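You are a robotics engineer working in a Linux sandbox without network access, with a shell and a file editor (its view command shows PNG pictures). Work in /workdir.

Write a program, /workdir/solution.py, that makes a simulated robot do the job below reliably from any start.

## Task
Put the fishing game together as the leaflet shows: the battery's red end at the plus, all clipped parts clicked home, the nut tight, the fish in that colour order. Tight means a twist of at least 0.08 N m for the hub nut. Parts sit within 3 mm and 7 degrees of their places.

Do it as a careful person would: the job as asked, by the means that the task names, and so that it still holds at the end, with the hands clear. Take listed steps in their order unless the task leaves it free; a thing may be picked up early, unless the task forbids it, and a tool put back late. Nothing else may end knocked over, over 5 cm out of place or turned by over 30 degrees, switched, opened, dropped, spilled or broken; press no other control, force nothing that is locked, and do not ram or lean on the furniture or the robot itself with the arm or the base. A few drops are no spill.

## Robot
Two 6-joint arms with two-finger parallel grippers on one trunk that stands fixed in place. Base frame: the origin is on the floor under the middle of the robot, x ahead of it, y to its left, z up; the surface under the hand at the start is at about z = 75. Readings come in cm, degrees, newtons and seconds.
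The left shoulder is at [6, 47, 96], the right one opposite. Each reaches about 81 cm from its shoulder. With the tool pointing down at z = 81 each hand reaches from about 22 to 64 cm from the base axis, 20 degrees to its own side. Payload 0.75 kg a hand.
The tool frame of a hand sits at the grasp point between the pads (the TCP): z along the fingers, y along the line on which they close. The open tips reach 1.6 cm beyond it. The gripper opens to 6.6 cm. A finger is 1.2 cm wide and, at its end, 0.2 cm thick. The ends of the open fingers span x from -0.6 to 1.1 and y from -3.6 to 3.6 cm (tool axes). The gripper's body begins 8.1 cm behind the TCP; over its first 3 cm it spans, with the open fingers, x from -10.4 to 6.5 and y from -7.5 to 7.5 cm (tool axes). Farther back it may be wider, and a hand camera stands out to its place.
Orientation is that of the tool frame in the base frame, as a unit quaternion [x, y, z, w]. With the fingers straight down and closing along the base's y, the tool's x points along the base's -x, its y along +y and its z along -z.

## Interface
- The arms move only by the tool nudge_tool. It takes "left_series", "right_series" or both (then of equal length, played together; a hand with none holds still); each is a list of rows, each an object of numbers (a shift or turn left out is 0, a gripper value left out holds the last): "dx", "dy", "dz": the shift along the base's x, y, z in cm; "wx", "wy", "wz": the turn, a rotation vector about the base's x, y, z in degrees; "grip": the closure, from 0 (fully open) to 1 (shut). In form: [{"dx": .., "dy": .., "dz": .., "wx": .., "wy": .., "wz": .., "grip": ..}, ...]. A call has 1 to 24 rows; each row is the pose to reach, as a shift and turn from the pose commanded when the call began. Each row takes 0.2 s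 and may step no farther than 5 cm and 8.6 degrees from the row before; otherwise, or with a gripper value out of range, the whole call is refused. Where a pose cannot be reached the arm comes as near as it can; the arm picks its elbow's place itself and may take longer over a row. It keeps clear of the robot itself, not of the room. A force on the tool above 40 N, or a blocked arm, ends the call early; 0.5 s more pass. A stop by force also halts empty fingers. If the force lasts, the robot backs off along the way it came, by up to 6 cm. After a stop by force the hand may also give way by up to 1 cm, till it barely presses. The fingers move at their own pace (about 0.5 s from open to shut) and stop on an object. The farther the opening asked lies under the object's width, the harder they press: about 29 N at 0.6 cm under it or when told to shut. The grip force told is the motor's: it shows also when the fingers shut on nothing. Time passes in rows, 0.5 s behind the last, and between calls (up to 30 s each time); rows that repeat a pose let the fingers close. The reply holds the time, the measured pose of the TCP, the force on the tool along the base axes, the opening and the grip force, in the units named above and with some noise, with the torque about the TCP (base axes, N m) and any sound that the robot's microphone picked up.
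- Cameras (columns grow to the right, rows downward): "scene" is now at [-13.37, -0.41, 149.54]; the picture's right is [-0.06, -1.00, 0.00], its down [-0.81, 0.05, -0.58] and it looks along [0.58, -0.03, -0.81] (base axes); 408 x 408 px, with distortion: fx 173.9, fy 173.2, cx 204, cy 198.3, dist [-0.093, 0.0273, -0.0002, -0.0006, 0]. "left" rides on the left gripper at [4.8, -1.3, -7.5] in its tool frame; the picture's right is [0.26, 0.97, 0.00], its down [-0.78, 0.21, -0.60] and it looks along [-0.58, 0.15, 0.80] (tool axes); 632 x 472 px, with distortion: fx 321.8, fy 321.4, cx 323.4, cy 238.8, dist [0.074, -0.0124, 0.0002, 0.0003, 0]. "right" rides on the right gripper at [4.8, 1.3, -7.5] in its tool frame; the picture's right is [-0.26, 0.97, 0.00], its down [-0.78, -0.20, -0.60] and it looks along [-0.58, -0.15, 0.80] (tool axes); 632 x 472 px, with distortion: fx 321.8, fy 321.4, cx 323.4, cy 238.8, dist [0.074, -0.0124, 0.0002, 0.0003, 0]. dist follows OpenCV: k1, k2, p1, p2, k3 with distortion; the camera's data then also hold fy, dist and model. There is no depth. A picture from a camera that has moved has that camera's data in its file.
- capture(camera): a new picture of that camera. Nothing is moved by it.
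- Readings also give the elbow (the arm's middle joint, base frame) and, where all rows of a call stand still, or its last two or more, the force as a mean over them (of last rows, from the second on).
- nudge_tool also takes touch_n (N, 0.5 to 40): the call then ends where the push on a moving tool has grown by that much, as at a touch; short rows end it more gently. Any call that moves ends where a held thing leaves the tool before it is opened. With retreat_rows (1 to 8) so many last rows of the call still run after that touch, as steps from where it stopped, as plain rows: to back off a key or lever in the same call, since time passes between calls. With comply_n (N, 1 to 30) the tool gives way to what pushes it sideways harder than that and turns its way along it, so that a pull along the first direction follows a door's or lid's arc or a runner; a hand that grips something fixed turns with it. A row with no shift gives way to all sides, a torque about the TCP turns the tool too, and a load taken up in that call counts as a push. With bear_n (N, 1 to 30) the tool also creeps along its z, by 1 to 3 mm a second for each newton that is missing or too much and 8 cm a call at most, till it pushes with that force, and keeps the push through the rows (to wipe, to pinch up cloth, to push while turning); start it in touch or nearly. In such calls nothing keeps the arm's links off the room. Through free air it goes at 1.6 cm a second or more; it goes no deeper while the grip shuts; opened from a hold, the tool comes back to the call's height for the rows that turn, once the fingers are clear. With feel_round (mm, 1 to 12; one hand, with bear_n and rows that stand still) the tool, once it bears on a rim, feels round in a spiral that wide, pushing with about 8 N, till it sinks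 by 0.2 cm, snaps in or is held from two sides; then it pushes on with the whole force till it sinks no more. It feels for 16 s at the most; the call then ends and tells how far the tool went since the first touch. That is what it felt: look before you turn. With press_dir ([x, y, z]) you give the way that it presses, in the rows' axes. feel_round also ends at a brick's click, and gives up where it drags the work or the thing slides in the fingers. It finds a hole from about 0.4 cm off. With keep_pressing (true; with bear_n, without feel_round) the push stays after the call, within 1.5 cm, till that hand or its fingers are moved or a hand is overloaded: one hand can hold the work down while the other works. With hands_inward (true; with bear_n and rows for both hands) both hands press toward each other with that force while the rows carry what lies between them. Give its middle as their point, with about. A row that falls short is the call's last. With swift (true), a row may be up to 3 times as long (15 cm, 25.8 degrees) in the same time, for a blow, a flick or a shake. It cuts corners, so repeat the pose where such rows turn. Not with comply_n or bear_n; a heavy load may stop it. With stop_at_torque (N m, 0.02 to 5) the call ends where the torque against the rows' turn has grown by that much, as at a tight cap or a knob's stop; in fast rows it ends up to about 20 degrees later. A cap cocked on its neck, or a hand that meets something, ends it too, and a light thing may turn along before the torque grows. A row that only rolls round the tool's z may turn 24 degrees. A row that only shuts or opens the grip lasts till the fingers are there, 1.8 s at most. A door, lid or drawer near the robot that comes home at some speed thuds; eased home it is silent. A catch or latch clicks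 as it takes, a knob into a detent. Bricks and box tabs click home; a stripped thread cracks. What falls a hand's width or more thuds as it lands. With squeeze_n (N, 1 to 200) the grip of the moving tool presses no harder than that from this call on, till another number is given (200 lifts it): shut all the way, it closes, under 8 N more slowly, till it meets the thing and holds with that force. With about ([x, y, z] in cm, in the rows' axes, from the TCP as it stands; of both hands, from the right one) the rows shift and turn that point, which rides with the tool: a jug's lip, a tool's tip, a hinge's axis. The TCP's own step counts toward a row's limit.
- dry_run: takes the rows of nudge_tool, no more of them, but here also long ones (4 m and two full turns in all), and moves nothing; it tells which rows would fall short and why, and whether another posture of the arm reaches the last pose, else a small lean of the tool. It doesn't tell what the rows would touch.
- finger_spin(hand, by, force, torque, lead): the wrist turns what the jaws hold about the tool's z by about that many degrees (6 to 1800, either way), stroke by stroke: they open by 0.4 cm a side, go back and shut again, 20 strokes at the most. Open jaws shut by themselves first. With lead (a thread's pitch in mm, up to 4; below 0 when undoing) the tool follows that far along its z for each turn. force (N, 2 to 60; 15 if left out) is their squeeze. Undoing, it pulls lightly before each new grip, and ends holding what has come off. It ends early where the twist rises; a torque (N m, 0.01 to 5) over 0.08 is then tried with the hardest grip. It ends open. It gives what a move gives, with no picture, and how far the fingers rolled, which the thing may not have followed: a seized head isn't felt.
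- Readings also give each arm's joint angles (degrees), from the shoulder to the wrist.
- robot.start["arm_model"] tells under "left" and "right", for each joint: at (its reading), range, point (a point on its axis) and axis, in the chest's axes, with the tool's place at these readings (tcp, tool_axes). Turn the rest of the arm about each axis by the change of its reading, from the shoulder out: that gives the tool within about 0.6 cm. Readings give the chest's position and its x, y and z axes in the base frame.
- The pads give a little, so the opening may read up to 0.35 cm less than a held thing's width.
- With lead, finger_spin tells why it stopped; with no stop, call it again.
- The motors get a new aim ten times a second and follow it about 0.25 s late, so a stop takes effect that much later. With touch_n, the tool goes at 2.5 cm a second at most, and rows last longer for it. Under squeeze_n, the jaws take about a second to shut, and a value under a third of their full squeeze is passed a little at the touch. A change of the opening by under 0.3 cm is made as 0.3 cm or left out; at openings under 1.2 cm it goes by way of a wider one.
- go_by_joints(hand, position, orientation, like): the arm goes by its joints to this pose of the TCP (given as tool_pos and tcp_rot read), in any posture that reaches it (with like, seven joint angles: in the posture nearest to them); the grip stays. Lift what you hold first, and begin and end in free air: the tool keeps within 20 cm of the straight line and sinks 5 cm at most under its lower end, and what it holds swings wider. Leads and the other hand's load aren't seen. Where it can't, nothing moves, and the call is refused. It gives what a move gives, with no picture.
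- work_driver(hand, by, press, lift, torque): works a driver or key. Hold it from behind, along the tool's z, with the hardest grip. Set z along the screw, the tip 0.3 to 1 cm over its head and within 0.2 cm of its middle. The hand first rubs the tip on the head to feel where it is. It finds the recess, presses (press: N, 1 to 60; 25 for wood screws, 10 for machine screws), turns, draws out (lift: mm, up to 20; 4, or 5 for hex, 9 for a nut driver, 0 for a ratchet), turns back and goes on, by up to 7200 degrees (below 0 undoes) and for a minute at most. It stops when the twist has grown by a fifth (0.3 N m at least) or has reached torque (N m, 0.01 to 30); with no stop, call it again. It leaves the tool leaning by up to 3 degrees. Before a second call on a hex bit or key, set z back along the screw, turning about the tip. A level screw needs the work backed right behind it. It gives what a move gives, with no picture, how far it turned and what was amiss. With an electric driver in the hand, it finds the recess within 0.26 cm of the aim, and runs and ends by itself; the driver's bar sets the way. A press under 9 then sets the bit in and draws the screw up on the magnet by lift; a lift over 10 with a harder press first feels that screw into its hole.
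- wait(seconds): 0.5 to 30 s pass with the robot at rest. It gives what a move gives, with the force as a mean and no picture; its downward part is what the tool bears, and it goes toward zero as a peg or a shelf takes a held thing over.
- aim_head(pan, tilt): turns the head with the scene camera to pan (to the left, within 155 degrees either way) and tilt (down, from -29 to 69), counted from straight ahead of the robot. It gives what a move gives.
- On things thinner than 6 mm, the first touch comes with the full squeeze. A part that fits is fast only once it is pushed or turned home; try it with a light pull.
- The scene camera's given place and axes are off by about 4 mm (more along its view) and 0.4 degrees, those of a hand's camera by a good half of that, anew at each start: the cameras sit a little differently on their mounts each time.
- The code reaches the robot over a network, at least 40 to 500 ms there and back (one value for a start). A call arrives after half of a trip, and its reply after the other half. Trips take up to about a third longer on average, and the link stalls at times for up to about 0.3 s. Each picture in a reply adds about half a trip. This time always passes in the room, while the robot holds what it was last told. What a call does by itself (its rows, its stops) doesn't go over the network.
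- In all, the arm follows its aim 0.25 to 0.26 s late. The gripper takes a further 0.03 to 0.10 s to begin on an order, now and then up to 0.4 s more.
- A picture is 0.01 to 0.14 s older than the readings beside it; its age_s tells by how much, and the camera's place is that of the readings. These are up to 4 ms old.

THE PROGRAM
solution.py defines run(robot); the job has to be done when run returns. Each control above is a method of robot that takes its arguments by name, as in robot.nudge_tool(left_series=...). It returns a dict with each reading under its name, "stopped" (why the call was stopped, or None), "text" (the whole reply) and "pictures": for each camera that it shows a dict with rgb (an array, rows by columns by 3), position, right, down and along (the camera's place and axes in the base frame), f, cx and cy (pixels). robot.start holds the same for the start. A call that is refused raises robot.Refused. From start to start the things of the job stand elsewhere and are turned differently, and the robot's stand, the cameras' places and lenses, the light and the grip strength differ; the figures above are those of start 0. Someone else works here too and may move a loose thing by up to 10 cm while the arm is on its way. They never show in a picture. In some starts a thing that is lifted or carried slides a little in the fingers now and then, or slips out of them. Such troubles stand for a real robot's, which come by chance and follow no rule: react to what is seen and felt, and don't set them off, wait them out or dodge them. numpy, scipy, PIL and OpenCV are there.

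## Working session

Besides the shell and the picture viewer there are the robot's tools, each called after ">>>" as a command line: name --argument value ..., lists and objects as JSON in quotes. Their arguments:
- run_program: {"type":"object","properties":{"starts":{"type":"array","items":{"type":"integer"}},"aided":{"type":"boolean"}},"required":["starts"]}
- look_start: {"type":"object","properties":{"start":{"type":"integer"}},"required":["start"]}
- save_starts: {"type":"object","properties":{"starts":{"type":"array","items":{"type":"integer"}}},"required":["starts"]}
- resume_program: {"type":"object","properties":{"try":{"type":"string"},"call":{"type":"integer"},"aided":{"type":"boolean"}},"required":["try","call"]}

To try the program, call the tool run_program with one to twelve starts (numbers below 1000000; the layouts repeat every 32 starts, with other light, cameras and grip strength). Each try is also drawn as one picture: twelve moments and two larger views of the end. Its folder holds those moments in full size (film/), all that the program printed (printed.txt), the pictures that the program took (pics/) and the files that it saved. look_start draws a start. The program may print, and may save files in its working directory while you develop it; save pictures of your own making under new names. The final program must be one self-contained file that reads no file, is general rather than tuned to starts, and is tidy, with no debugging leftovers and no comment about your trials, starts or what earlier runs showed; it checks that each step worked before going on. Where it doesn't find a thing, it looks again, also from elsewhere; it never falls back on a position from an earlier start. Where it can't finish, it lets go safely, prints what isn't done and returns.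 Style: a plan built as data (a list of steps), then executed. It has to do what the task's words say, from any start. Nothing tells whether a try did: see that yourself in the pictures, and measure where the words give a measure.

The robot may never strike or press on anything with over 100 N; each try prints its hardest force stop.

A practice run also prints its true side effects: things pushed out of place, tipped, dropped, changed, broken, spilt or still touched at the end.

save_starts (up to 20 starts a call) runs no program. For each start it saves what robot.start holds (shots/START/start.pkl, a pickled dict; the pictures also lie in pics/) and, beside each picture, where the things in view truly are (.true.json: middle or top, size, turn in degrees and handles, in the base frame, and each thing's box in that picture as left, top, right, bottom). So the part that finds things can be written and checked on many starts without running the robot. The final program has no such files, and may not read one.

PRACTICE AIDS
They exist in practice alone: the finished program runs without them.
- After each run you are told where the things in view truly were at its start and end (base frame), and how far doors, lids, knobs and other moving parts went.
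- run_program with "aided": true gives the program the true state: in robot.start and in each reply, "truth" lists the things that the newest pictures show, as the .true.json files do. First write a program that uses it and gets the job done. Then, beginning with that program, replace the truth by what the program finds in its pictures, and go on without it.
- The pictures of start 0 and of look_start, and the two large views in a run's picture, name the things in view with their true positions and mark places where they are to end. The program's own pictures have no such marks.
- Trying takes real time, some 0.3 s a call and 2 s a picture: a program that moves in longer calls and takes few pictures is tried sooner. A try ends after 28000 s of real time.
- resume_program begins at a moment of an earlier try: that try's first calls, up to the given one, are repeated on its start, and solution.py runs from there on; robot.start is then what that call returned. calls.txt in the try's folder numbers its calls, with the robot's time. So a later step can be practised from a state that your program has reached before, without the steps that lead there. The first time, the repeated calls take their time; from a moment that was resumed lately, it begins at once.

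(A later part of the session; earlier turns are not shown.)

>>> run_program --starts '[1,2,4,5,7,8,10,13,15,16,18,20]' --aided true

```text
start 1: the program ran to its end; ended at 111 s after 57 calls; force stops 0; side effects: none; picture: runs/013_start1/film.png
truly, at the start (base frame, cm): pond turntable middle [45.3, 35.5, 77.8], turned -90.0 degrees; red fish middle [47.9, -14.6, 78.1], turned -90.0 degrees; yellow fish middle [43.5, -9.0, 78.1], turned -90.0 degrees; white fish middle [52.3, -14.6, 78.1], turned -90.0 degrees; red fish middle [43.3, -23.4, 78.1], turned -83.0 degrees; yellow fish middle [47.9, -20.2, 78.1], turned -90.0 degrees; white fish middle [43.5, -14.6, 78.1], turned -90.0 degrees; red fish middle [52.3, -9.0, 78.1], turned -90.0 degrees; yellow fish middle [52.5, -22.8, 78.1], turned -172.0 degrees; white fish middle [47.9, -9.0, 78.1], turned -90.0 degrees; game battery middle [31.3, 35.0, 77.6], turned -90.0 degrees; geared motor middle [37.7, -9.0, 77.7], turned -90.0 degrees; drive cog middle [30.2, 38.9, 77.0], turned 46.0 degrees; motor housing middle [37.5, -19.0, 77.4], turned -90.0 degrees; hub nut middle [24.9, 24.3, 76.1], turned 73.0 degrees; fishing rod middle [31.3, -15.0, 77.5], turned -90.0 degrees
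truly, at the end (base frame, cm): pond turntable middle [45.3, 35.5, 77.8], turned -90.0 degrees; red fish middle [47.9, -14.6, 78.1], turned -90.0 degrees; yellow fish middle [43.5, -9.0, 78.1], turned -90.0 degrees; white fish middle [52.3, -14.6, 78.1], turned -90.0 degrees; red fish middle [43.3, -23.4, 78.1], turned -83.0 degrees; yellow fish middle [47.9, -20.2, 78.1], turned -90.0 degrees; white fish middle [43.5, -14.6, 78.1], turned -90.0 degrees; red fish middle [52.3, -9.0, 78.1], turned -90.0 degrees; yellow fish middle [52.5, -22.8, 78.1], turned -172.0 degrees; white fish middle [47.9, -9.0, 78.1], turned -90.0 degrees; game battery middle [31.3, 35.0, 77.6], turned -90.0 degrees; geared motor middle [37.7, -9.0, 77.7], turned -90.0 degrees; drive cog middle [30.2, 38.9, 77.0], turned 46.0 degrees; motor housing middle [37.5, -19.0, 77.4], turned -90.0 degrees; hub nut middle [24.9, 24.3, 76.1], turned 73.0 degrees; fishing rod middle [31.3, -15.0, 77.5], turned -90.0 degrees
cpu 2 sim 110.6

start 2: the program ran to its end; ended at 105 s after 57 calls; force stops 0; side effects: none; picture: runs/013_start2/film.png
truly, at the start (base frame, cm): pond turntable middle [55.3, 20.5, 77.8], turned -90.0 degrees; red fish middle [57.9, -29.6, 78.1], turned -90.0 degrees; yellow fish middle [53.5, -24.0, 78.1], turned -90.0 degrees; white fish middle [62.3, -29.6, 78.1], turned -90.0 degrees; red fish middle [53.5, -35.2, 78.1], turned -90.0 degrees; yellow fish middle [57.9, -35.2, 78.1], turned -90.0 degrees; white fish middle [53.5, -29.6, 78.1], turned -90.0 degrees; red fish middle [68.0, -24.2, 76.2], turned -98.0 degrees; yellow fish middle [68.2, -38.8, 76.7], turned -179.0 degrees; white fish middle [57.9, -24.0, 78.1], turned -90.0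 degrees; game battery middle [41.3, 20.0, 77.6], turned -90.0 degrees; geared motor middle [38.1, -16.5, 77.5], turned 65.0 degrees; drive cog middle [40.2, 35.7, 75.6], turned 23.0 degrees; motor housing middle [47.5, -34.0, 77.4], turned -90.0 degrees; hub nut middle [43.3, 13.4, 77.1], turned -150.0 degrees; fishing rod middle [41.3, -30.0, 77.5], turned -90.0 degrees
truly, at the end (base frame, cm): pond turntable middle [55.3, 20.5, 77.8], turned -90.0 degrees; yellow fish middle [53.5, -24.0, 78.1], turned -90.0 degrees; red fish middle [53.5, -35.2, 78.1], turned -90.0 degrees; yellow fish middle [57.9, -35.2, 78.1], turned -90.0 degrees; white fish middle [53.5, -29.6, 78.1], turned -90.0 degrees; yellow fish middle [68.2, -38.8, 76.7], turned -179.0 degrees; white fish middle [57.9, -24.0, 78.1], turned -90.0 degrees; game battery middle [41.3, 20.0, 77.6], turned -90.0 degrees; geared motor middle [38.1, -16.5, 77.5], turned 65.0 degrees; drive cog middle [40.2, 35.7, 75.6], turned 23.0 degrees; motor housing middle [47.5, -34.0, 77.4], turned -90.0 degrees; hub nut middle [43.3, 13.4, 77.1], turned -150.0 degrees; fishing rod middle [41.3, -30.0, 77.5], turned -90.0 degrees; fishing rod middle [37.7, -30.0, 77.5], turned -90.0 degrees
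cpu 2 sim 104.5

start 4: the program ran to its end; ended at 129 s after 57 calls; force stops 0; side effects: none; picture: runs/013_start4/film.png
truly, at the start (base frame, cm): pond turntable middle [55.3, 25.5, 77.8], turned -90.0 degrees; red fish middle [57.9, -24.6, 78.1], turned -90.0 degrees; yellow fish middle [53.5, -19.0, 78.1], turned -90.0 degrees; white fish middle [62.3, -24.6, 78.1], turned -90.0 degrees; red fish middle [53.5, -30.2, 78.1], turned -90.0 degrees; yellow fish middle [57.8, -33.9, 78.1], turned -121.0 degrees; white fish middle [53.5, -24.6, 78.1], turned -90.0 degrees; red fish middle [62.3, -19.0, 78.1], turned -90.0 degrees; yellow fish middle [68.2, -33.6, 76.7], turned 110.0 degrees; white fish middle [57.9, -19.0, 78.1], turned -90.0 degrees; game battery middle [41.3, 25.0, 77.6], turned -90.0 degrees; geared motor middle [47.2, -20.1, 77.5], turned 6.0 degrees; motor housing middle [47.5, -29.0, 77.4], turned -90.0 degrees; hub nut middle [35.0, 15.6, 76.1], turned -150.0 degrees; fishing rod middle [41.3, -25.0, 77.5], turned -90.0 degrees; fishing rod middle [37.7, -25.0, 77.5], turned -90.0 degrees
truly, at the end (base frame, cm): pond turntable middle [55.3, 25.5, 77.8], turned -90.0 degrees; red fish middle [57.9, -24.6, 78.1], turned -90.0 degrees; yellow fish middle [53.5, -19.0, 78.1], turned -90.0 degrees; white fish middle [62.3, -24.6, 78.1], turned -90.0 degrees; red fish middle [53.5, -30.2, 78.1], turned -90.0 degrees; yellow fish middle [57.8, -33.9, 78.1], turned -121.0 degrees; white fish middle [53.5, -24.6, 78.1], turned -90.0 degrees; red fish middle [62.3, -19.0, 78.1], turned -90.0 degrees; yellow fish middle [68.2, -33.6, 76.7], turned 110.0 degrees; white fish middle [57.9, -19.0, 78.1], turned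 -90.0 degrees; game battery middle [41.3, 25.0, 77.6], turned -90.0 degrees; geared motor middle [47.2, -20.1, 77.5], turned 6.0 degrees; drive cog middle [51.9, 37.6, 75.6], turned -57.0 degrees; motor housing middle [47.5, -29.0, 77.4], turned -90.0 degrees; hub nut middle [35.0, 15.6, 76.1], turned -150.0 degrees; fishing rod middle [41.3, -25.0, 77.5], turned -90.0 degrees
cpu 2 sim 129.2

start 5: the program ran to its end; ended at 95 s after 57 calls; force stops 0; side effects: none; picture: runs/013_start5/film.png
truly, at the start (base frame, cm): pond turntable middle [50.3, 30.5, 77.8], turned -90.0 degrees; red fish middle [52.9, -19.6, 78.1], turned -90.0 degrees; yellow fish middle [47.3, -11.5, 78.1], turned -153.0 degrees; white fish middle [57.3, -19.6, 78.1], turned -90.0 degrees; red fish middle [48.5, -25.2, 78.1], turned -90.0 degrees; yellow fish middle [52.9, -25.2, 78.1], turned -90.0 degrees; white fish middle [48.5, -19.6, 78.1], turned -90.0 degrees; red fish middle [62.5, -12.7, 76.2], turned 27.0 degrees; yellow fish middle [62.4, -28.5, 76.7], turned -104.0 degrees; white fish middle [52.9, -14.0, 78.1], turned -90.0 degrees; game battery middle [36.3, 30.0, 77.6], turned -90.0 degrees; geared motor middle [42.7, -14.0, 77.7], turned -90.0 degrees; motor housing middle [42.5, -24.0, 77.4], turned -90.0 degrees; hub nut middle [30.1, 16.1, 76.3], turned 156.0 degrees; fishing rod middle [36.3, -20.0, 77.5], turned -90.0 degrees; fishing rod middle [32.7, -20.0, 77.5], turned -90.0 degrees
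truly, at the end (base frame, cm): pond turntable middle [50.3, 30.5, 77.8], turned -90.0 degrees; red fish middle [52.9, -19.6, 78.1], turned -90.0 degrees; yellow fish middle [47.3, -11.5, 78.1], turned -153.0 degrees; white fish middle [57.3, -19.6, 78.1], turned -90.0 degrees; red fish middle [48.5, -25.2, 78.1], turned -90.0 degrees; yellow fish middle [52.9, -25.2, 78.1], turned -90.0 degrees; white fish middle [48.5, -19.6, 78.1], turned -90.0 degrees; red fish middle [62.5, -12.7, 76.2], turned 27.0 degrees; yellow fish middle [62.4, -28.5, 76.7], turned -104.0 degrees; white fish middle [52.9, -14.0, 78.1], turned -90.0 degrees; game battery middle [36.3, 30.0, 77.6], turned -90.0 degrees; geared motor middle [42.7, -14.0, 77.7], turned -90.0 degrees; drive cog middle [43.6, 41.4, 76.2], turned -174.0 degrees; motor housing middle [42.5, -24.0, 77.4], turned -90.0 degrees; hub nut middle [30.1, 16.1, 76.3], turned 156.0 degrees; fishing rod middle [36.3, -20.0, 77.5], turned -90.0 degrees
cpu 2 sim 95.1

start 7: the program ran to its end; ended at 103 s after 58 calls; force stops 0; side effects: none; picture: runs/013_start7/film.png
truly, at the start (base frame, cm): pond turntable middle [55.3, 25.5, 77.8], turned -90.0 degrees; red fish middle [57.9, -24.6, 78.1], turned -90.0 degrees; yellow fish middle [53.0, -16.5, 78.1], turned 70.0 degrees; white fish middle [62.3, -24.6, 78.1], turned -90.0 degrees; red fish middle [53.5, -30.2, 78.1], turned -90.0 degrees; yellow fish middle [57.9, -30.2, 78.1], turned -90.0 degrees; white fish middle [46.0, -20.6, 78.1], turned -170.0 degrees; red fish middle [62.3, -19.0, 78.1], turned -90.0 degrees; yellow fish middle [67.8, -31.1, 76.2], turned -83.0 degrees; white fish middle [57.5, -16.4, 78.1], turned -5.0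 degrees; game battery middle [41.3, 25.0, 77.6], turned -90.0 degrees; geared motor middle [49.7, -37.8, 77.0], turned 104.0 degrees; drive cog middle [40.5, 38.8, 75.6], turned -153.0 degrees; motor housing middle [47.5, -29.0, 77.4], turned -90.0 degrees; hub nut middle [38.6, 21.0, 77.1], turned -179.0 degrees; fishing rod middle [41.3, -25.0, 77.5], turned -90.0 degrees
truly, at the end (base frame, cm): pond turntable middle [55.3, 25.5, 77.8], turned -90.0 degrees; red fish middle [57.9, -24.6, 78.1], turned -90.0 degrees; yellow fish middle [53.0, -16.5, 78.1], turned 70.0 degrees; white fish middle [62.3, -24.6, 78.1], turned -90.0 degrees; red fish middle [53.5, -30.2, 78.1], turned -90.0 degrees; yellow fish middle [57.9, -30.2, 78.1], turned -90.0 degrees; white fish middle [46.0, -20.6, 78.1], turned -170.0 degrees; red fish middle [62.3, -19.0, 78.1], turned -90.0 degrees; yellow fish middle [67.8, -31.1, 76.2], turned -83.0 degrees; white fish middle [57.5, -16.4, 78.1], turned -5.0 degrees; game battery middle [41.3, 25.0, 77.6], turned -90.0 degrees; geared motor middle [49.7, -37.8, 77.0], turned 104.0 degrees; drive cog middle [40.5, 38.8, 75.6], turned -153.0 degrees; motor housing middle [47.5, -29.0, 77.4], turned -90.0 degrees; hub nut middle [38.6, 21.0, 77.1], turned -179.0 degrees; fishing rod middle [41.3, -25.0, 77.5], turned -90.0 degrees
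cpu 2 sim 103.1

start 8: the program ran to its end; ended at 102 s after 58 calls; force stops 0; side effects: none; picture: runs/013_start8/film.png
truly, at the start (base frame, cm): pond turntable middle [55.3, 30.5, 77.8], turned -90.0 degrees; red fish middle [57.9, -19.6, 78.1], turned -90.0 degrees; yellow fish middle [53.5, -14.0, 78.1], turned -90.0 degrees; white fish middle [62.3, -19.6, 78.1], turned -90.0 degrees; red fish middle [48.9, -24.5, 78.1], turned 156.0 degrees; yellow fish middle [57.9, -25.2, 78.1], turned -90.0 degrees; white fish middle [53.5, -19.6, 78.1], turned -90.0 degrees; red fish middle [62.3, -14.0, 78.1], turned -90.0 degrees; yellow fish middle [66.1, -27.6, 76.7], turned 0.0 degrees; white fish middle [57.9, -14.0, 78.1], turned -90.0 degrees; game battery middle [41.3, 30.0, 77.6], turned -90.0 degrees; geared motor middle [37.8, -3.4, 77.5], turned -98.0 degrees; drive cog middle [46.2, 41.8, 75.6], turned 172.0 degrees; motor housing middle [52.8, -32.2, 76.7], turned -165.0 degrees; hub nut middle [36.6, 21.2, 77.1], turned 27.0 degrees; fishing rod middle [41.3, -20.0, 77.5], turned -90.0 degrees
truly, at the end (base frame, cm): pond turntable middle [55.3, 30.5, 77.8], turned -90.0 degrees; red fish middle [57.9, -19.6, 78.1], turned -90.0 degrees; yellow fish middle [53.5, -14.0, 78.1], turned -90.0 degrees; white fish middle [62.3, -19.6, 78.1], turned -90.0 degrees; red fish middle [48.9, -24.5, 78.1], turned 156.0 degrees; yellow fish middle [57.9, -25.2, 78.1], turned -90.0 degrees; white fish middle [53.5, -19.6, 78.1], turned -90.0 degrees; red fish middle [62.3, -14.0, 78.1], turned -90.0 degrees; yellow fish middle [66.1, -27.6, 76.7], turned 0.0 degrees; white fish middle [57.9, -14.0, 78.1], turned -90.0 degrees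; game battery middle [41.3, 30.0, 77.6], turned -90.0 degrees; geared motor middle [37.8, -3.4, 77.5], turned -98.0 degrees; drive cog middle [46.2, 41.8, 75.6], turned 172.0 degrees; motor housing middle [52.8, -32.2, 76.7], turned -165.0 degrees; hub nut middle [36.6, 21.2, 77.1], turned 27.0 degrees; fishing rod middle [41.3, -20.0, 77.5], turned -90.0 degrees
cpu 2 sim 102.3

start 10: the program ran to its end; ended at 112 s after 57 calls; force stops 0; side effects: none; picture: runs/013_start10/film.png
truly, at the start (base frame, cm): pond turntable middle [40.3, 20.5, 77.8], turned -90.0 degrees; red fish middle [42.9, -29.6, 78.1], turned -90.0 degrees; yellow fish middle [38.5, -24.0, 78.1], turned -90.0 degrees; white fish middle [47.3, -29.6, 78.1], turned -90.0 degrees; red fish middle [38.5, -35.2, 78.1], turned -90.0 degrees; yellow fish middle [42.9, -35.2, 78.1], turned -90.0 degrees; white fish middle [38.5, -29.6, 78.1], turned -90.0 degrees; red fish middle [47.3, -24.0, 78.1], turned -90.0 degrees; yellow fish middle [55.8, -37.2, 76.7], turned 167.0 degrees; white fish middle [42.9, -24.0, 78.1], turned -90.0 degrees; game battery middle [26.3, 20.0, 77.6], turned -90.0 degrees; geared motor middle [43.5, -43.8, 76.3], turned 178.0 degrees; drive cog middle [22.6, 27.7, 77.0], turned -131.0 degrees; motor housing middle [32.5, -34.0, 77.4], turned -90.0 degrees; hub nut middle [28.6, 12.6, 77.1], turned -124.0 degrees; fishing rod middle [26.3, -30.0, 77.5], turned -90.0 degrees
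truly, at the end (base frame, cm): pond turntable middle [40.3, 20.5, 77.8], turned -90.0 degrees; red fish middle [42.9, -29.6, 78.1], turned -90.0 degrees; yellow fish middle [38.5, -24.0, 78.1], turned -90.0 degrees; white fish middle [47.3, -29.6, 78.1], turned -90.0 degrees; red fish middle [38.5, -35.2, 78.1], turned -90.0 degrees; yellow fish middle [42.9, -35.2, 78.1], turned -90.0 degrees; white fish middle [38.5, -29.6, 78.1], turned -90.0 degrees; red fish middle [47.3, -24.0, 78.1], turned -90.0 degrees; yellow fish middle [55.8, -37.2, 76.7], turned 167.0 degrees; white fish middle [42.9, -24.0, 78.1], turned -90.0 degrees; game battery middle [26.3, 20.0, 77.6], turned -90.0 degrees; geared motor middle [43.5, -43.8, 76.3], turned 178.0 degrees; drive cog middle [22.6, 27.7, 77.0], turned -131.0 degrees; motor housing middle [32.5, -34.0, 77.4], turned -90.0 degrees; hub nut middle [28.6, 12.6, 77.1], turned -124.0 degrees; fishing rod middle [26.3, -30.0, 77.5], turned -90.0 degrees
cpu 2 sim 111.9

start 13: the program ran to its end; ended at 105 s after 57 calls; force stops 0; side effects: none; picture: runs/013_start13/film.png
truly, at the start (base frame, cm): pond turntable middle [47.3, 44.6, 77.8], turned -1.0 degrees; red fish middle [47.9, -14.6, 78.1], turned -90.0 degrees; yellow fish middle [43.5, -9.0, 78.1], turned -90.0 degrees; white fish middle [54.9, -14.2, 78.1], turned -130.0 degrees; red fish middle [43.5, -20.2, 78.1], turned -90.0 degrees; yellow fish middle [47.9, -20.2, 78.1], turned -90.0 degrees; white fish middle [43.5, -14.6, 78.1], turned -90.0 degrees; red fish middle [52.3, -9.0, 78.1], turned -90.0 degrees; yellow fish middle [57.7, -24.3, 76.7], turned -80.0 degrees; white fish middle [47.9, -9.0, 78.1], turned -90.0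 degrees; game battery middle [31.3, 35.0, 77.6], turned -90.0 degrees; geared motor middle [33.5, -27.4, 76.1], turned -17.0 degrees; drive cog middle [36.6, 49.8, 75.6], turned -74.0 degrees; motor housing middle [37.5, -19.0, 77.4], turned -90.0 degrees; hub nut middle [32.4, 27.1, 77.1], turned 60.0 degrees; fishing rod middle [31.3, -15.0, 77.5], turned -90.0 degrees
truly, at the end (base frame, cm): pond turntable middle [47.3, 44.6, 77.8], turned -1.0 degrees; red fish middle [47.9, -14.6, 78.1], turned -90.0 degrees; yellow fish middle [43.5, -9.0, 78.1], turned -90.0 degrees; white fish middle [54.9, -14.2, 78.1], turned -130.0 degrees; red fish middle [43.5, -20.2, 78.1], turned -90.0 degrees; yellow fish middle [47.9, -20.2, 78.1], turned -90.0 degrees; white fish middle [43.5, -14.6, 78.1], turned -90.0 degrees; red fish middle [52.3, -9.0, 78.1], turned -90.0 degrees; yellow fish middle [57.7, -24.3, 76.7], turned -80.0 degrees; white fish middle [47.9, -9.0, 78.1], turned -90.0 degrees; game battery middle [31.3, 35.0, 77.6], turned -90.0 degrees; geared motor middle [33.5, -27.4, 76.1], turned -17.0 degrees; drive cog middle [36.6, 49.8, 75.6], turned -74.0 degrees; motor housing middle [37.5, -19.0, 77.4], turned -90.0 degrees; hub nut middle [32.4, 27.1, 77.1], turned 60.0 degrees; fishing rod middle [31.3, -15.0, 77.5], turned -90.0 degrees
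cpu 2 sim 105.0

start 15: the program ran to its end; ended at 101 s after 57 calls; force stops 0; side effects: none; picture: runs/013_start15/film.png
truly, at the start (base frame, cm): pond turntable middle [45.3, 15.5, 77.8], turned -90.0 degrees; red fish middle [47.9, -34.6, 78.1], turned -90.0 degrees; yellow fish middle [43.5, -29.0, 78.1], turned -90.0 degrees; white fish middle [52.3, -34.6, 78.1], turned -90.0 degrees; red fish middle [43.5, -40.2, 78.1], turned -90.0 degrees; yellow fish middle [47.9, -40.2, 78.1], turned -90.0 degrees; white fish middle [43.5, -34.6, 78.1], turned -90.0 degrees; red fish middle [52.3, -29.0, 78.1], turned -90.0 degrees; yellow fish middle [64.2, -41.0, 76.2], turned -61.0 degrees; white fish middle [47.9, -29.0, 78.1], turned -90.0 degrees; game battery middle [31.3, 15.0, 77.6], turned -90.0 degrees; geared motor middle [46.7, -48.6, 76.3], turned 172.0 degrees; drive cog middle [34.2, 24.7, 77.0], turned 112.0 degrees; motor housing middle [37.5, -39.0, 77.4], turned -90.0 degrees; hub nut middle [31.8, 11.7, 77.1], turned 86.0 degrees; fishing rod middle [31.3, -35.0, 77.5], turned -90.0 degrees
truly, at the end (base frame, cm): pond turntable middle [45.3, 15.5, 77.8], turned -90.0 degrees; red fish middle [47.9, -34.6, 78.1], turned -90.0 degrees; yellow fish middle [43.5, -29.0, 78.1], turned -90.0 degrees; white fish middle [52.3, -34.6, 78.1], turned -90.0 degrees; red fish middle [43.5, -40.2, 78.1], turned -90.0 degrees; yellow fish middle [47.9, -40.2, 78.1], turned -90.0 degrees; white fish middle [43.5, -34.6, 78.1], turned -90.0 degrees; red fish middle [52.3, -29.0, 78.1], turned -90.0 degrees; yellow fish middle [64.2, -41.0, 76.2], turned -61.0 degrees; white fish middle [47.9, -29.0, 78.1], turned -90.0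 degrees; game battery middle [31.3, 15.0, 77.6], turned -90.0 degrees; geared motor middle [46.7, -48.6, 76.3], turned 172.0 degrees; drive cog middle [34.2, 24.7, 77.0], turned 112.0 degrees; motor housing middle [37.5, -39.0, 77.4], turned -90.0 degrees; hub nut middle [31.8, 11.7, 77.1], turned 86.0 degrees; fishing rod middle [31.3, -35.0, 77.5], turned -90.0 degrees
cpu 2 sim 101.3

start 16: the program ran to its end; ended at 99 s after 57 calls; force stops 0; side effects: none; picture: runs/013_start16/film.png
truly, at the start (base frame, cm): pond turntable middle [50.3, 25.5, 77.8], turned -90.0 degrees; red fish middle [52.9, -24.6, 78.1], turned -90.0 degrees; yellow fish middle [48.5, -19.0, 78.1], turned -90.0 degrees; white fish middle [57.3, -24.6, 78.1], turned -90.0 degrees; red fish middle [48.5, -30.2, 78.1], turned -90.0 degrees; yellow fish middle [52.5, -32.8, 78.1], turned -98.0 degrees; white fish middle [48.5, -24.6, 78.1], turned -90.0 degrees; red fish middle [57.3, -19.0, 78.1], turned -90.0 degrees; yellow fish middle [59.7, -32.7, 78.1], turned 136.0 degrees; white fish middle [52.9, -19.0, 78.1], turned -90.0 degrees; game battery middle [36.3, 25.0, 77.6], turned -90.0 degrees; geared motor middle [32.6, 6.3, 77.5], turned 88.0 degrees; drive cog middle [33.8, 28.8, 77.0], turned 162.0 degrees; motor housing middle [44.0, -37.0, 76.9], turned -6.0 degrees; hub nut middle [30.0, 20.9, 76.3], turned 87.0 degrees; fishing rod middle [36.3, -25.0, 77.5], turned -90.0 degrees
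truly, at the end (base frame, cm): pond turntable middle [50.3, 25.5, 77.8], turned -90.0 degrees; red fish middle [52.9, -24.6, 78.1], turned -90.0 degrees; yellow fish middle [48.5, -19.0, 78.1], turned -90.0 degrees; white fish middle [57.3, -24.6, 78.1], turned -90.0 degrees; red fish middle [48.5, -30.2, 78.1], turned -90.0 degrees; yellow fish middle [52.5, -32.8, 78.1], turned -98.0 degrees; white fish middle [48.5, -24.6, 78.1], turned -90.0 degrees; red fish middle [57.3, -19.0, 78.1], turned -90.0 degrees; yellow fish middle [59.7, -32.7, 78.1], turned 136.0 degrees; white fish middle [52.9, -19.0, 78.1], turned -90.0 degrees; game battery middle [36.3, 25.0, 77.6], turned -90.0 degrees; geared motor middle [32.6, 6.3, 77.5], turned 88.0 degrees; drive cog middle [33.8, 28.8, 77.0], turned 162.0 degrees; motor housing middle [44.0, -37.0, 76.9], turned -6.0 degrees; hub nut middle [30.0, 20.9, 76.3], turned 87.0 degrees; fishing rod middle [36.3, -25.0, 77.5], turned -90.0 degrees
cpu 2 sim 98.8

start 18: the program ran to its end; ended at 124 s after 57 calls; force stops 0; side effects: none; picture: runs/013_start18/film.png
truly, at the start (base frame, cm): pond turntable middle [40.3, 30.5, 77.8], turned -90.0 degrees; red fish middle [42.9, -19.6, 78.1], turned -90.0 degrees; yellow fish middle [38.5, -14.0, 78.1], turned -90.0 degrees; white fish middle [47.3, -19.6, 78.1], turned -90.0 degrees; red fish middle [38.5, -25.2, 78.1], turned -90.0 degrees; yellow fish middle [42.9, -25.2, 78.1], turned -90.0 degrees; white fish middle [38.5, -19.6, 78.1], turned -90.0 degrees; red fish middle [47.3, -14.0, 78.1], turned -90.0 degrees; yellow fish middle [59.7, -25.1, 76.2], turned -85.0 degrees; white fish middle [42.9, -14.0, 78.1], turned -90.0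 degrees; game battery middle [26.3, 30.0, 77.6], turned -90.0 degrees; geared motor middle [31.3, -15.1, 77.5], turned -106.0 degrees; drive cog middle [29.3, 35.1, 77.0], turned -11.0 degrees; motor housing middle [32.5, -24.0, 77.4], turned -90.0 degrees; hub nut middle [22.4, 16.4, 77.1], turned 105.0 degrees; fishing rod middle [26.3, -20.0, 77.5], turned -90.0 degrees
truly, at the end (base frame, cm): pond turntable middle [40.3, 30.5, 77.8], turned -90.0 degrees; red fish middle [42.9, -19.6, 78.1], turned -90.0 degrees; yellow fish middle [38.5, -14.0, 78.1], turned -90.0 degrees; white fish middle [47.3, -19.6, 78.1], turned -90.0 degrees; red fish middle [38.5, -25.2, 78.1], turned -90.0 degrees; yellow fish middle [42.9, -25.2, 78.1], turned -90.0 degrees; white fish middle [38.5, -19.6, 78.1], turned -90.0 degrees; red fish middle [47.3, -14.0, 78.1], turned -90.0 degrees; yellow fish middle [59.7, -25.1, 76.2], turned -85.0 degrees; white fish middle [42.9, -14.0, 78.1], turned -90.0 degrees; game battery middle [26.3, 30.0, 77.6], turned -90.0 degrees; geared motor middle [31.3, -15.1, 77.5], turned -106.0 degrees; drive cog middle [29.3, 35.1, 77.0], turned -11.0 degrees; motor housing middle [32.5, -24.0, 77.4], turned -90.0 degrees; hub nut middle [22.4, 16.4, 77.1], turned 105.0 degrees; fishing rod middle [26.3, -20.0, 77.5], turned -90.0 degrees
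cpu 2 sim 123.4

start 20: the program ran to its end; ended at 108 s after 57 calls; force stops 0; side effects: none; picture: runs/013_start20/film.png
truly, at the start (base frame, cm): pond turntable middle [45.3, 30.5, 77.8], turned -90.0 degrees; red fish middle [47.9, -19.6, 78.1], turned -90.0 degrees; yellow fish middle [43.5, -14.0, 78.1], turned -90.0 degrees; white fish middle [52.3, -19.6, 78.1], turned -90.0 degrees; red fish middle [43.5, -25.2, 78.1], turned -90.0 degrees; yellow fish middle [47.9, -25.2, 78.1], turned -90.0 degrees; white fish middle [43.5, -19.6, 78.1], turned -90.0 degrees; red fish middle [52.3, -14.0, 78.1], turned -90.0 degrees; yellow fish middle [52.3, -25.2, 78.1], turned -90.0 degrees; white fish middle [47.9, -14.0, 78.1], turned -90.0 degrees; game battery middle [31.3, 30.0, 77.6], turned -90.0 degrees; geared motor middle [37.7, -14.0, 77.7], turned -90.0 degrees; drive cog middle [45.7, 43.8, 75.8], turned -173.0 degrees; motor housing middle [37.5, -24.0, 77.4], turned -90.0 degrees; hub nut middle [26.5, 19.8, 77.1], turned -105.0 degrees; fishing rod middle [31.3, -20.0, 77.5], turned -90.0 degrees
truly, at the end (base frame, cm): pond turntable middle [45.3, 30.5, 77.8], turned -90.0 degrees; red fish middle [47.9, -19.6, 78.1], turned -90.0 degrees; yellow fish middle [43.5, -14.0, 78.1], turned -90.0 degrees; white fish middle [52.3, -19.6, 78.1], turned -90.0 degrees; red fish middle [43.5, -25.2, 78.1], turned -90.0 degrees; yellow fish middle [47.9, -25.2, 78.1], turned -90.0 degrees; white fish middle [43.5, -19.6, 78.1], turned -90.0 degrees; red fish middle [52.3, -14.0, 78.1], turned -90.0 degrees; yellow fish middle [52.3, -25.2, 78.1], turned -90.0 degrees; white fish middle [47.9, -14.0, 78.1], turned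 -90.0 degrees; game battery middle [31.3, 30.0, 77.6], turned -90.0 degrees; geared motor middle [37.7, -14.0, 77.7], turned -90.0 degrees; drive cog middle [45.7, 43.8, 75.8], turned -173.0 degrees; motor housing middle [37.5, -24.0, 77.4], turned -90.0 degrees; hub nut middle [26.5, 19.8, 77.1], turned -105.0 degrees; fishing rod middle [31.3, -20.0, 77.5], turned -90.0 degrees
cpu 2 sim 107.8
```

```bash
cd /workdir; ls runs; du -sh runs; df -h . | tail -1
```

```text
002_start1
003_start0
005_start0
006_start0
006_start10
006_start12
007_start0
008_start0
008_start10
009_start0
010_start0
011_start0
012_start0
012_start3
013_start1
013_start10
013_start13
013_start15
013_start16
013_start18
013_start2
013_start20
013_start4
013_start5
013_start7
013_start8
1.2G	runs
/dev/vda        252G  3.0G   79G   4% /
```

```bash
cd /workdir && ls && wc -l src/*.py *.py && cat src/a_geometry.py
```

```text
__pycache__
al.py
an1.py
an2.py
an3.py
an4.py
ba.py
build.py
dev.py
fitk.py
kba.py
kin.py
lay.py
lib.py
meas.py
mont.py
ortho.py
pics
rec.py
runs
shots
solution.py
src
start0
t1.py
t2.py
t3.py
t4.py
t5.py
t6.py
tools.py
v
vw.py
   176 src/a_geometry.py
   155 src/b_shapes.py
   146 src/c_vision.py
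   275 src/d_arm.py
    79 src/f_bench.py
    26 al.py
    16 an1.py
     8 an2.py
    20 an3.py
     9 an4.py
    57 ba.py
     3 build.py
    39 dev.py
    33 fitk.py
    29 kba.py
    50 kin.py
    12 lay.py
   829 lib.py
    28 meas.py
    39 mont.py
    22 ortho.py
    38 rec.py
    11 solution.py
    19 t1.py
    25 t2.py
    15 t3.py
    24 t4.py
     4 t5.py
     8 t6.py
    44 tools.py
     5 vw.py
  2244 total
import heapq
import itertools
from collections import namedtuple
from functools import lru_cache

import cv2
import numpy as np
from scipy.optimize import least_squares
from scipy.spatial import ConvexHull
from scipy.spatial.transform import Rotation

cv2.setNumThreads(1)
DEG = np.pi / 180
X, Y, Z = np.eye(3)


class Trouble(Exception):
    """A step did not go as it should."""


# ---------------------------------------------------------------- poses

def turn(vector):
    return cv2.Rodrigues(np.asarray(vector, float))[0]


def turn_vector(rotation):
    return Rotation.from_matrix(rotation).as_rotvec()


def pose(place=(0, 0, 0), rotation=np.eye(3)):
    out = np.zeros(np.shape(rotation)[:-2] + (4, 4))
    out[..., :3, :3], out[..., :3, 3], out[..., 3, 3] = rotation, place, 1
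    return out


def inverse(p):
    back = np.swapaxes(p[..., :3, :3], -1, -2)
    return pose(-(back @ p[..., :3, 3:])[..., 0], back)


def twisted(twist):
    return pose(twist[:3], turn(twist[3:]))


def twist_of(p):
    return np.r_[p[:3, 3], turn_vector(p[:3, :3])]


def shifted(p, shift):
    out = p.copy()
    out[..., :3, 3] += shift
    return out


def spun(p, vector, about=None):
    """The pose turned about a point, by default its own origin."""
    about = p[:3, 3] if about is None else about
    rotation = turn(vector)
    return pose(about + rotation @ (p[:3, 3] - about), rotation @ p[:3, :3])


def carry(p, points):
    return points @ np.swapaxes(p[..., :3, :3], -1, -2) + p[..., None, :3, 3]


def norm(v):
    return np.sqrt((np.asarray(v) ** 2).sum(-1))


def unit(v):
    return v / np.maximum(norm(v), 1e-12)[..., None]


def angle_between(a, b):
    return np.arccos(np.clip((unit(a) * unit(b)).sum(-1), -1, 1))


def swing(a, b):
    """The smallest turn that takes direction a to direction b."""
    axis = np.cross(a, b)
    if norm(axis) < 1e-9:
        axis = np.cross(a, [.6, .8, .01])
    return unit(axis) * angle_between(a, b)


def heading(angle):
    return np.stack([np.cos(angle), np.sin(angle), np.zeros_like(angle)], -1)


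# ---------------------------------------------------------------- shapes

class Solid:
    """A convex piece of one paint: its planes, and its edges with the normals on both sides."""

    def __init__(self, points, paint):
        self.paint = paint
        hull = ConvexHull(points)
        self.corners = hull.points[hull.vertices]
        self.planes = np.unique(hull.equations.round(6), axis=0)
        self.centre = (self.corners.min(0) + self.corners.max(0)) / 2
        self.radius = norm(self.corners - self.centre).max()
        face, corner = np.nonzero(hull.neighbors > np.arange(len(hull.neighbors))[:, None])
        normals = np.stack([hull.equations[face, :3], hull.equations[hull.neighbors[face, corner], :3]], 1)
        ends = hull.points[hull.simplices[face[:, None], (corner[:, None] + [1, 2]) % 3]]
        bent = angle_between(normals[:, 0], normals[:, 1]) > 1e-3
        self.ends, self.normals = ends[bent], normals[bent]


def box(xs, ys, zs, paint):
    return Solid(list(itertools.product(xs, ys, zs)), paint)


def ring_points(profile, at=(0, 0, 0), axis=2, sides=28):
    around = heading(np.arange(sides) * 2 * np.pi / sides)
    points = np.concatenate([around * radius + Z * height for height, radius in profile])
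    return np.roll(points, axis - 2, 1) + at


def lathe(profile, paint, at=(0, 0, 0), axis=2, sides=28):
    """A solid of revolution from (height, radius) pairs."""
    return Solid(ring_points(profile, at, axis, sides), paint)


def disc(radius, height, paint, at=(0, 0, 0)):
    return lathe([(height - .01, radius), (height + .004, radius)], paint, at)


class Shape:
    """Solids that move together, with points along their edges."""

    def __init__(self, solids, spacing=.15):
        self.solids = solids
        self.corners = np.concatenate([s.corners for s in solids])
        self.radius = norm(self.corners).max()
        self.centres = np.array([s.centre for s in solids])
        self.radii = np.array([s.radius for s in solids])
        ends = np.concatenate([s.ends for s in solids])
        counts = np.floor(norm(ends[:, 1] - ends[:, 0]) / spacing + np.random.default_rng(0).random(len(ends)))
        edge = np.repeat(np.arange(len(ends)), counts.astype(int))
        share = (np.arange(len(edge)) - np.searchsorted(edge, edge) + .5) / counts[edge]
        span = ends[edge, 1] - ends[edge, 0]
        self.points, self.tangents = ends[edge, 0] + span * share[:, None], unit(span)
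        self.normals = np.concatenate([s.normals for s in solids])[edge]
        self.creased = angle_between(self.normals[:, 0], self.normals[:, 1]) > 40 * DEG

    def cast(self, origin, rays):
        """Depth, paint (-1 for a miss) and normal where unit rays first meet the shape."""
        depth, paint, normal = np.full(len(rays), np.inf), np.full(len(rays), -1), np.zeros((len(rays), 3))
        centres = self.centres - origin
        near = (centres @ rays.T) ** 2 > ((centres ** 2).sum(1) - self.radii ** 2)[:, None]
        for solid, chosen in zip(self.solids, near):
            chosen = np.flatnonzero(chosen)
            if len(chosen):
                slope = rays[chosen] @ solid.planes[:, :3].T + 1e-12
                reach = -(solid.planes[:, :3] @ origin + solid.planes[:, 3]) / slope
                entries = np.where(slope < 0, reach, 0)
                face = entries.argmax(1)
                entry = entries[np.arange(len(face)), face]
                hit = (entry > 0) & (entry < depth[chosen]) & (entry < np.where(slope > 0, reach, np.inf).min(1))
                chosen = chosen[hit]
                depth[chosen], paint[chosen], normal[chosen] = entry[hit], solid.paint, solid.planes[face[hit], :3]
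        return depth, paint, normal


def cast(bodies, origin, rays):
    """Shape.cast over several (shape, pose) pairs."""
    depth, paint, normal = np.full(len(rays), np.inf), np.full(len(rays), -1), np.zeros((len(rays), 3))
    for shape, where in bodies:
        rotation = where[:3, :3]
        d, p, n = shape.cast((origin - where[:3, 3]) @ rotation, rays @ rotation)
        nearer = d < depth
        depth[nearer], paint[nearer], normal[nearer] = d[nearer], p[nearer], n[nearer] @ rotation.T
    return depth, paint, normal
```

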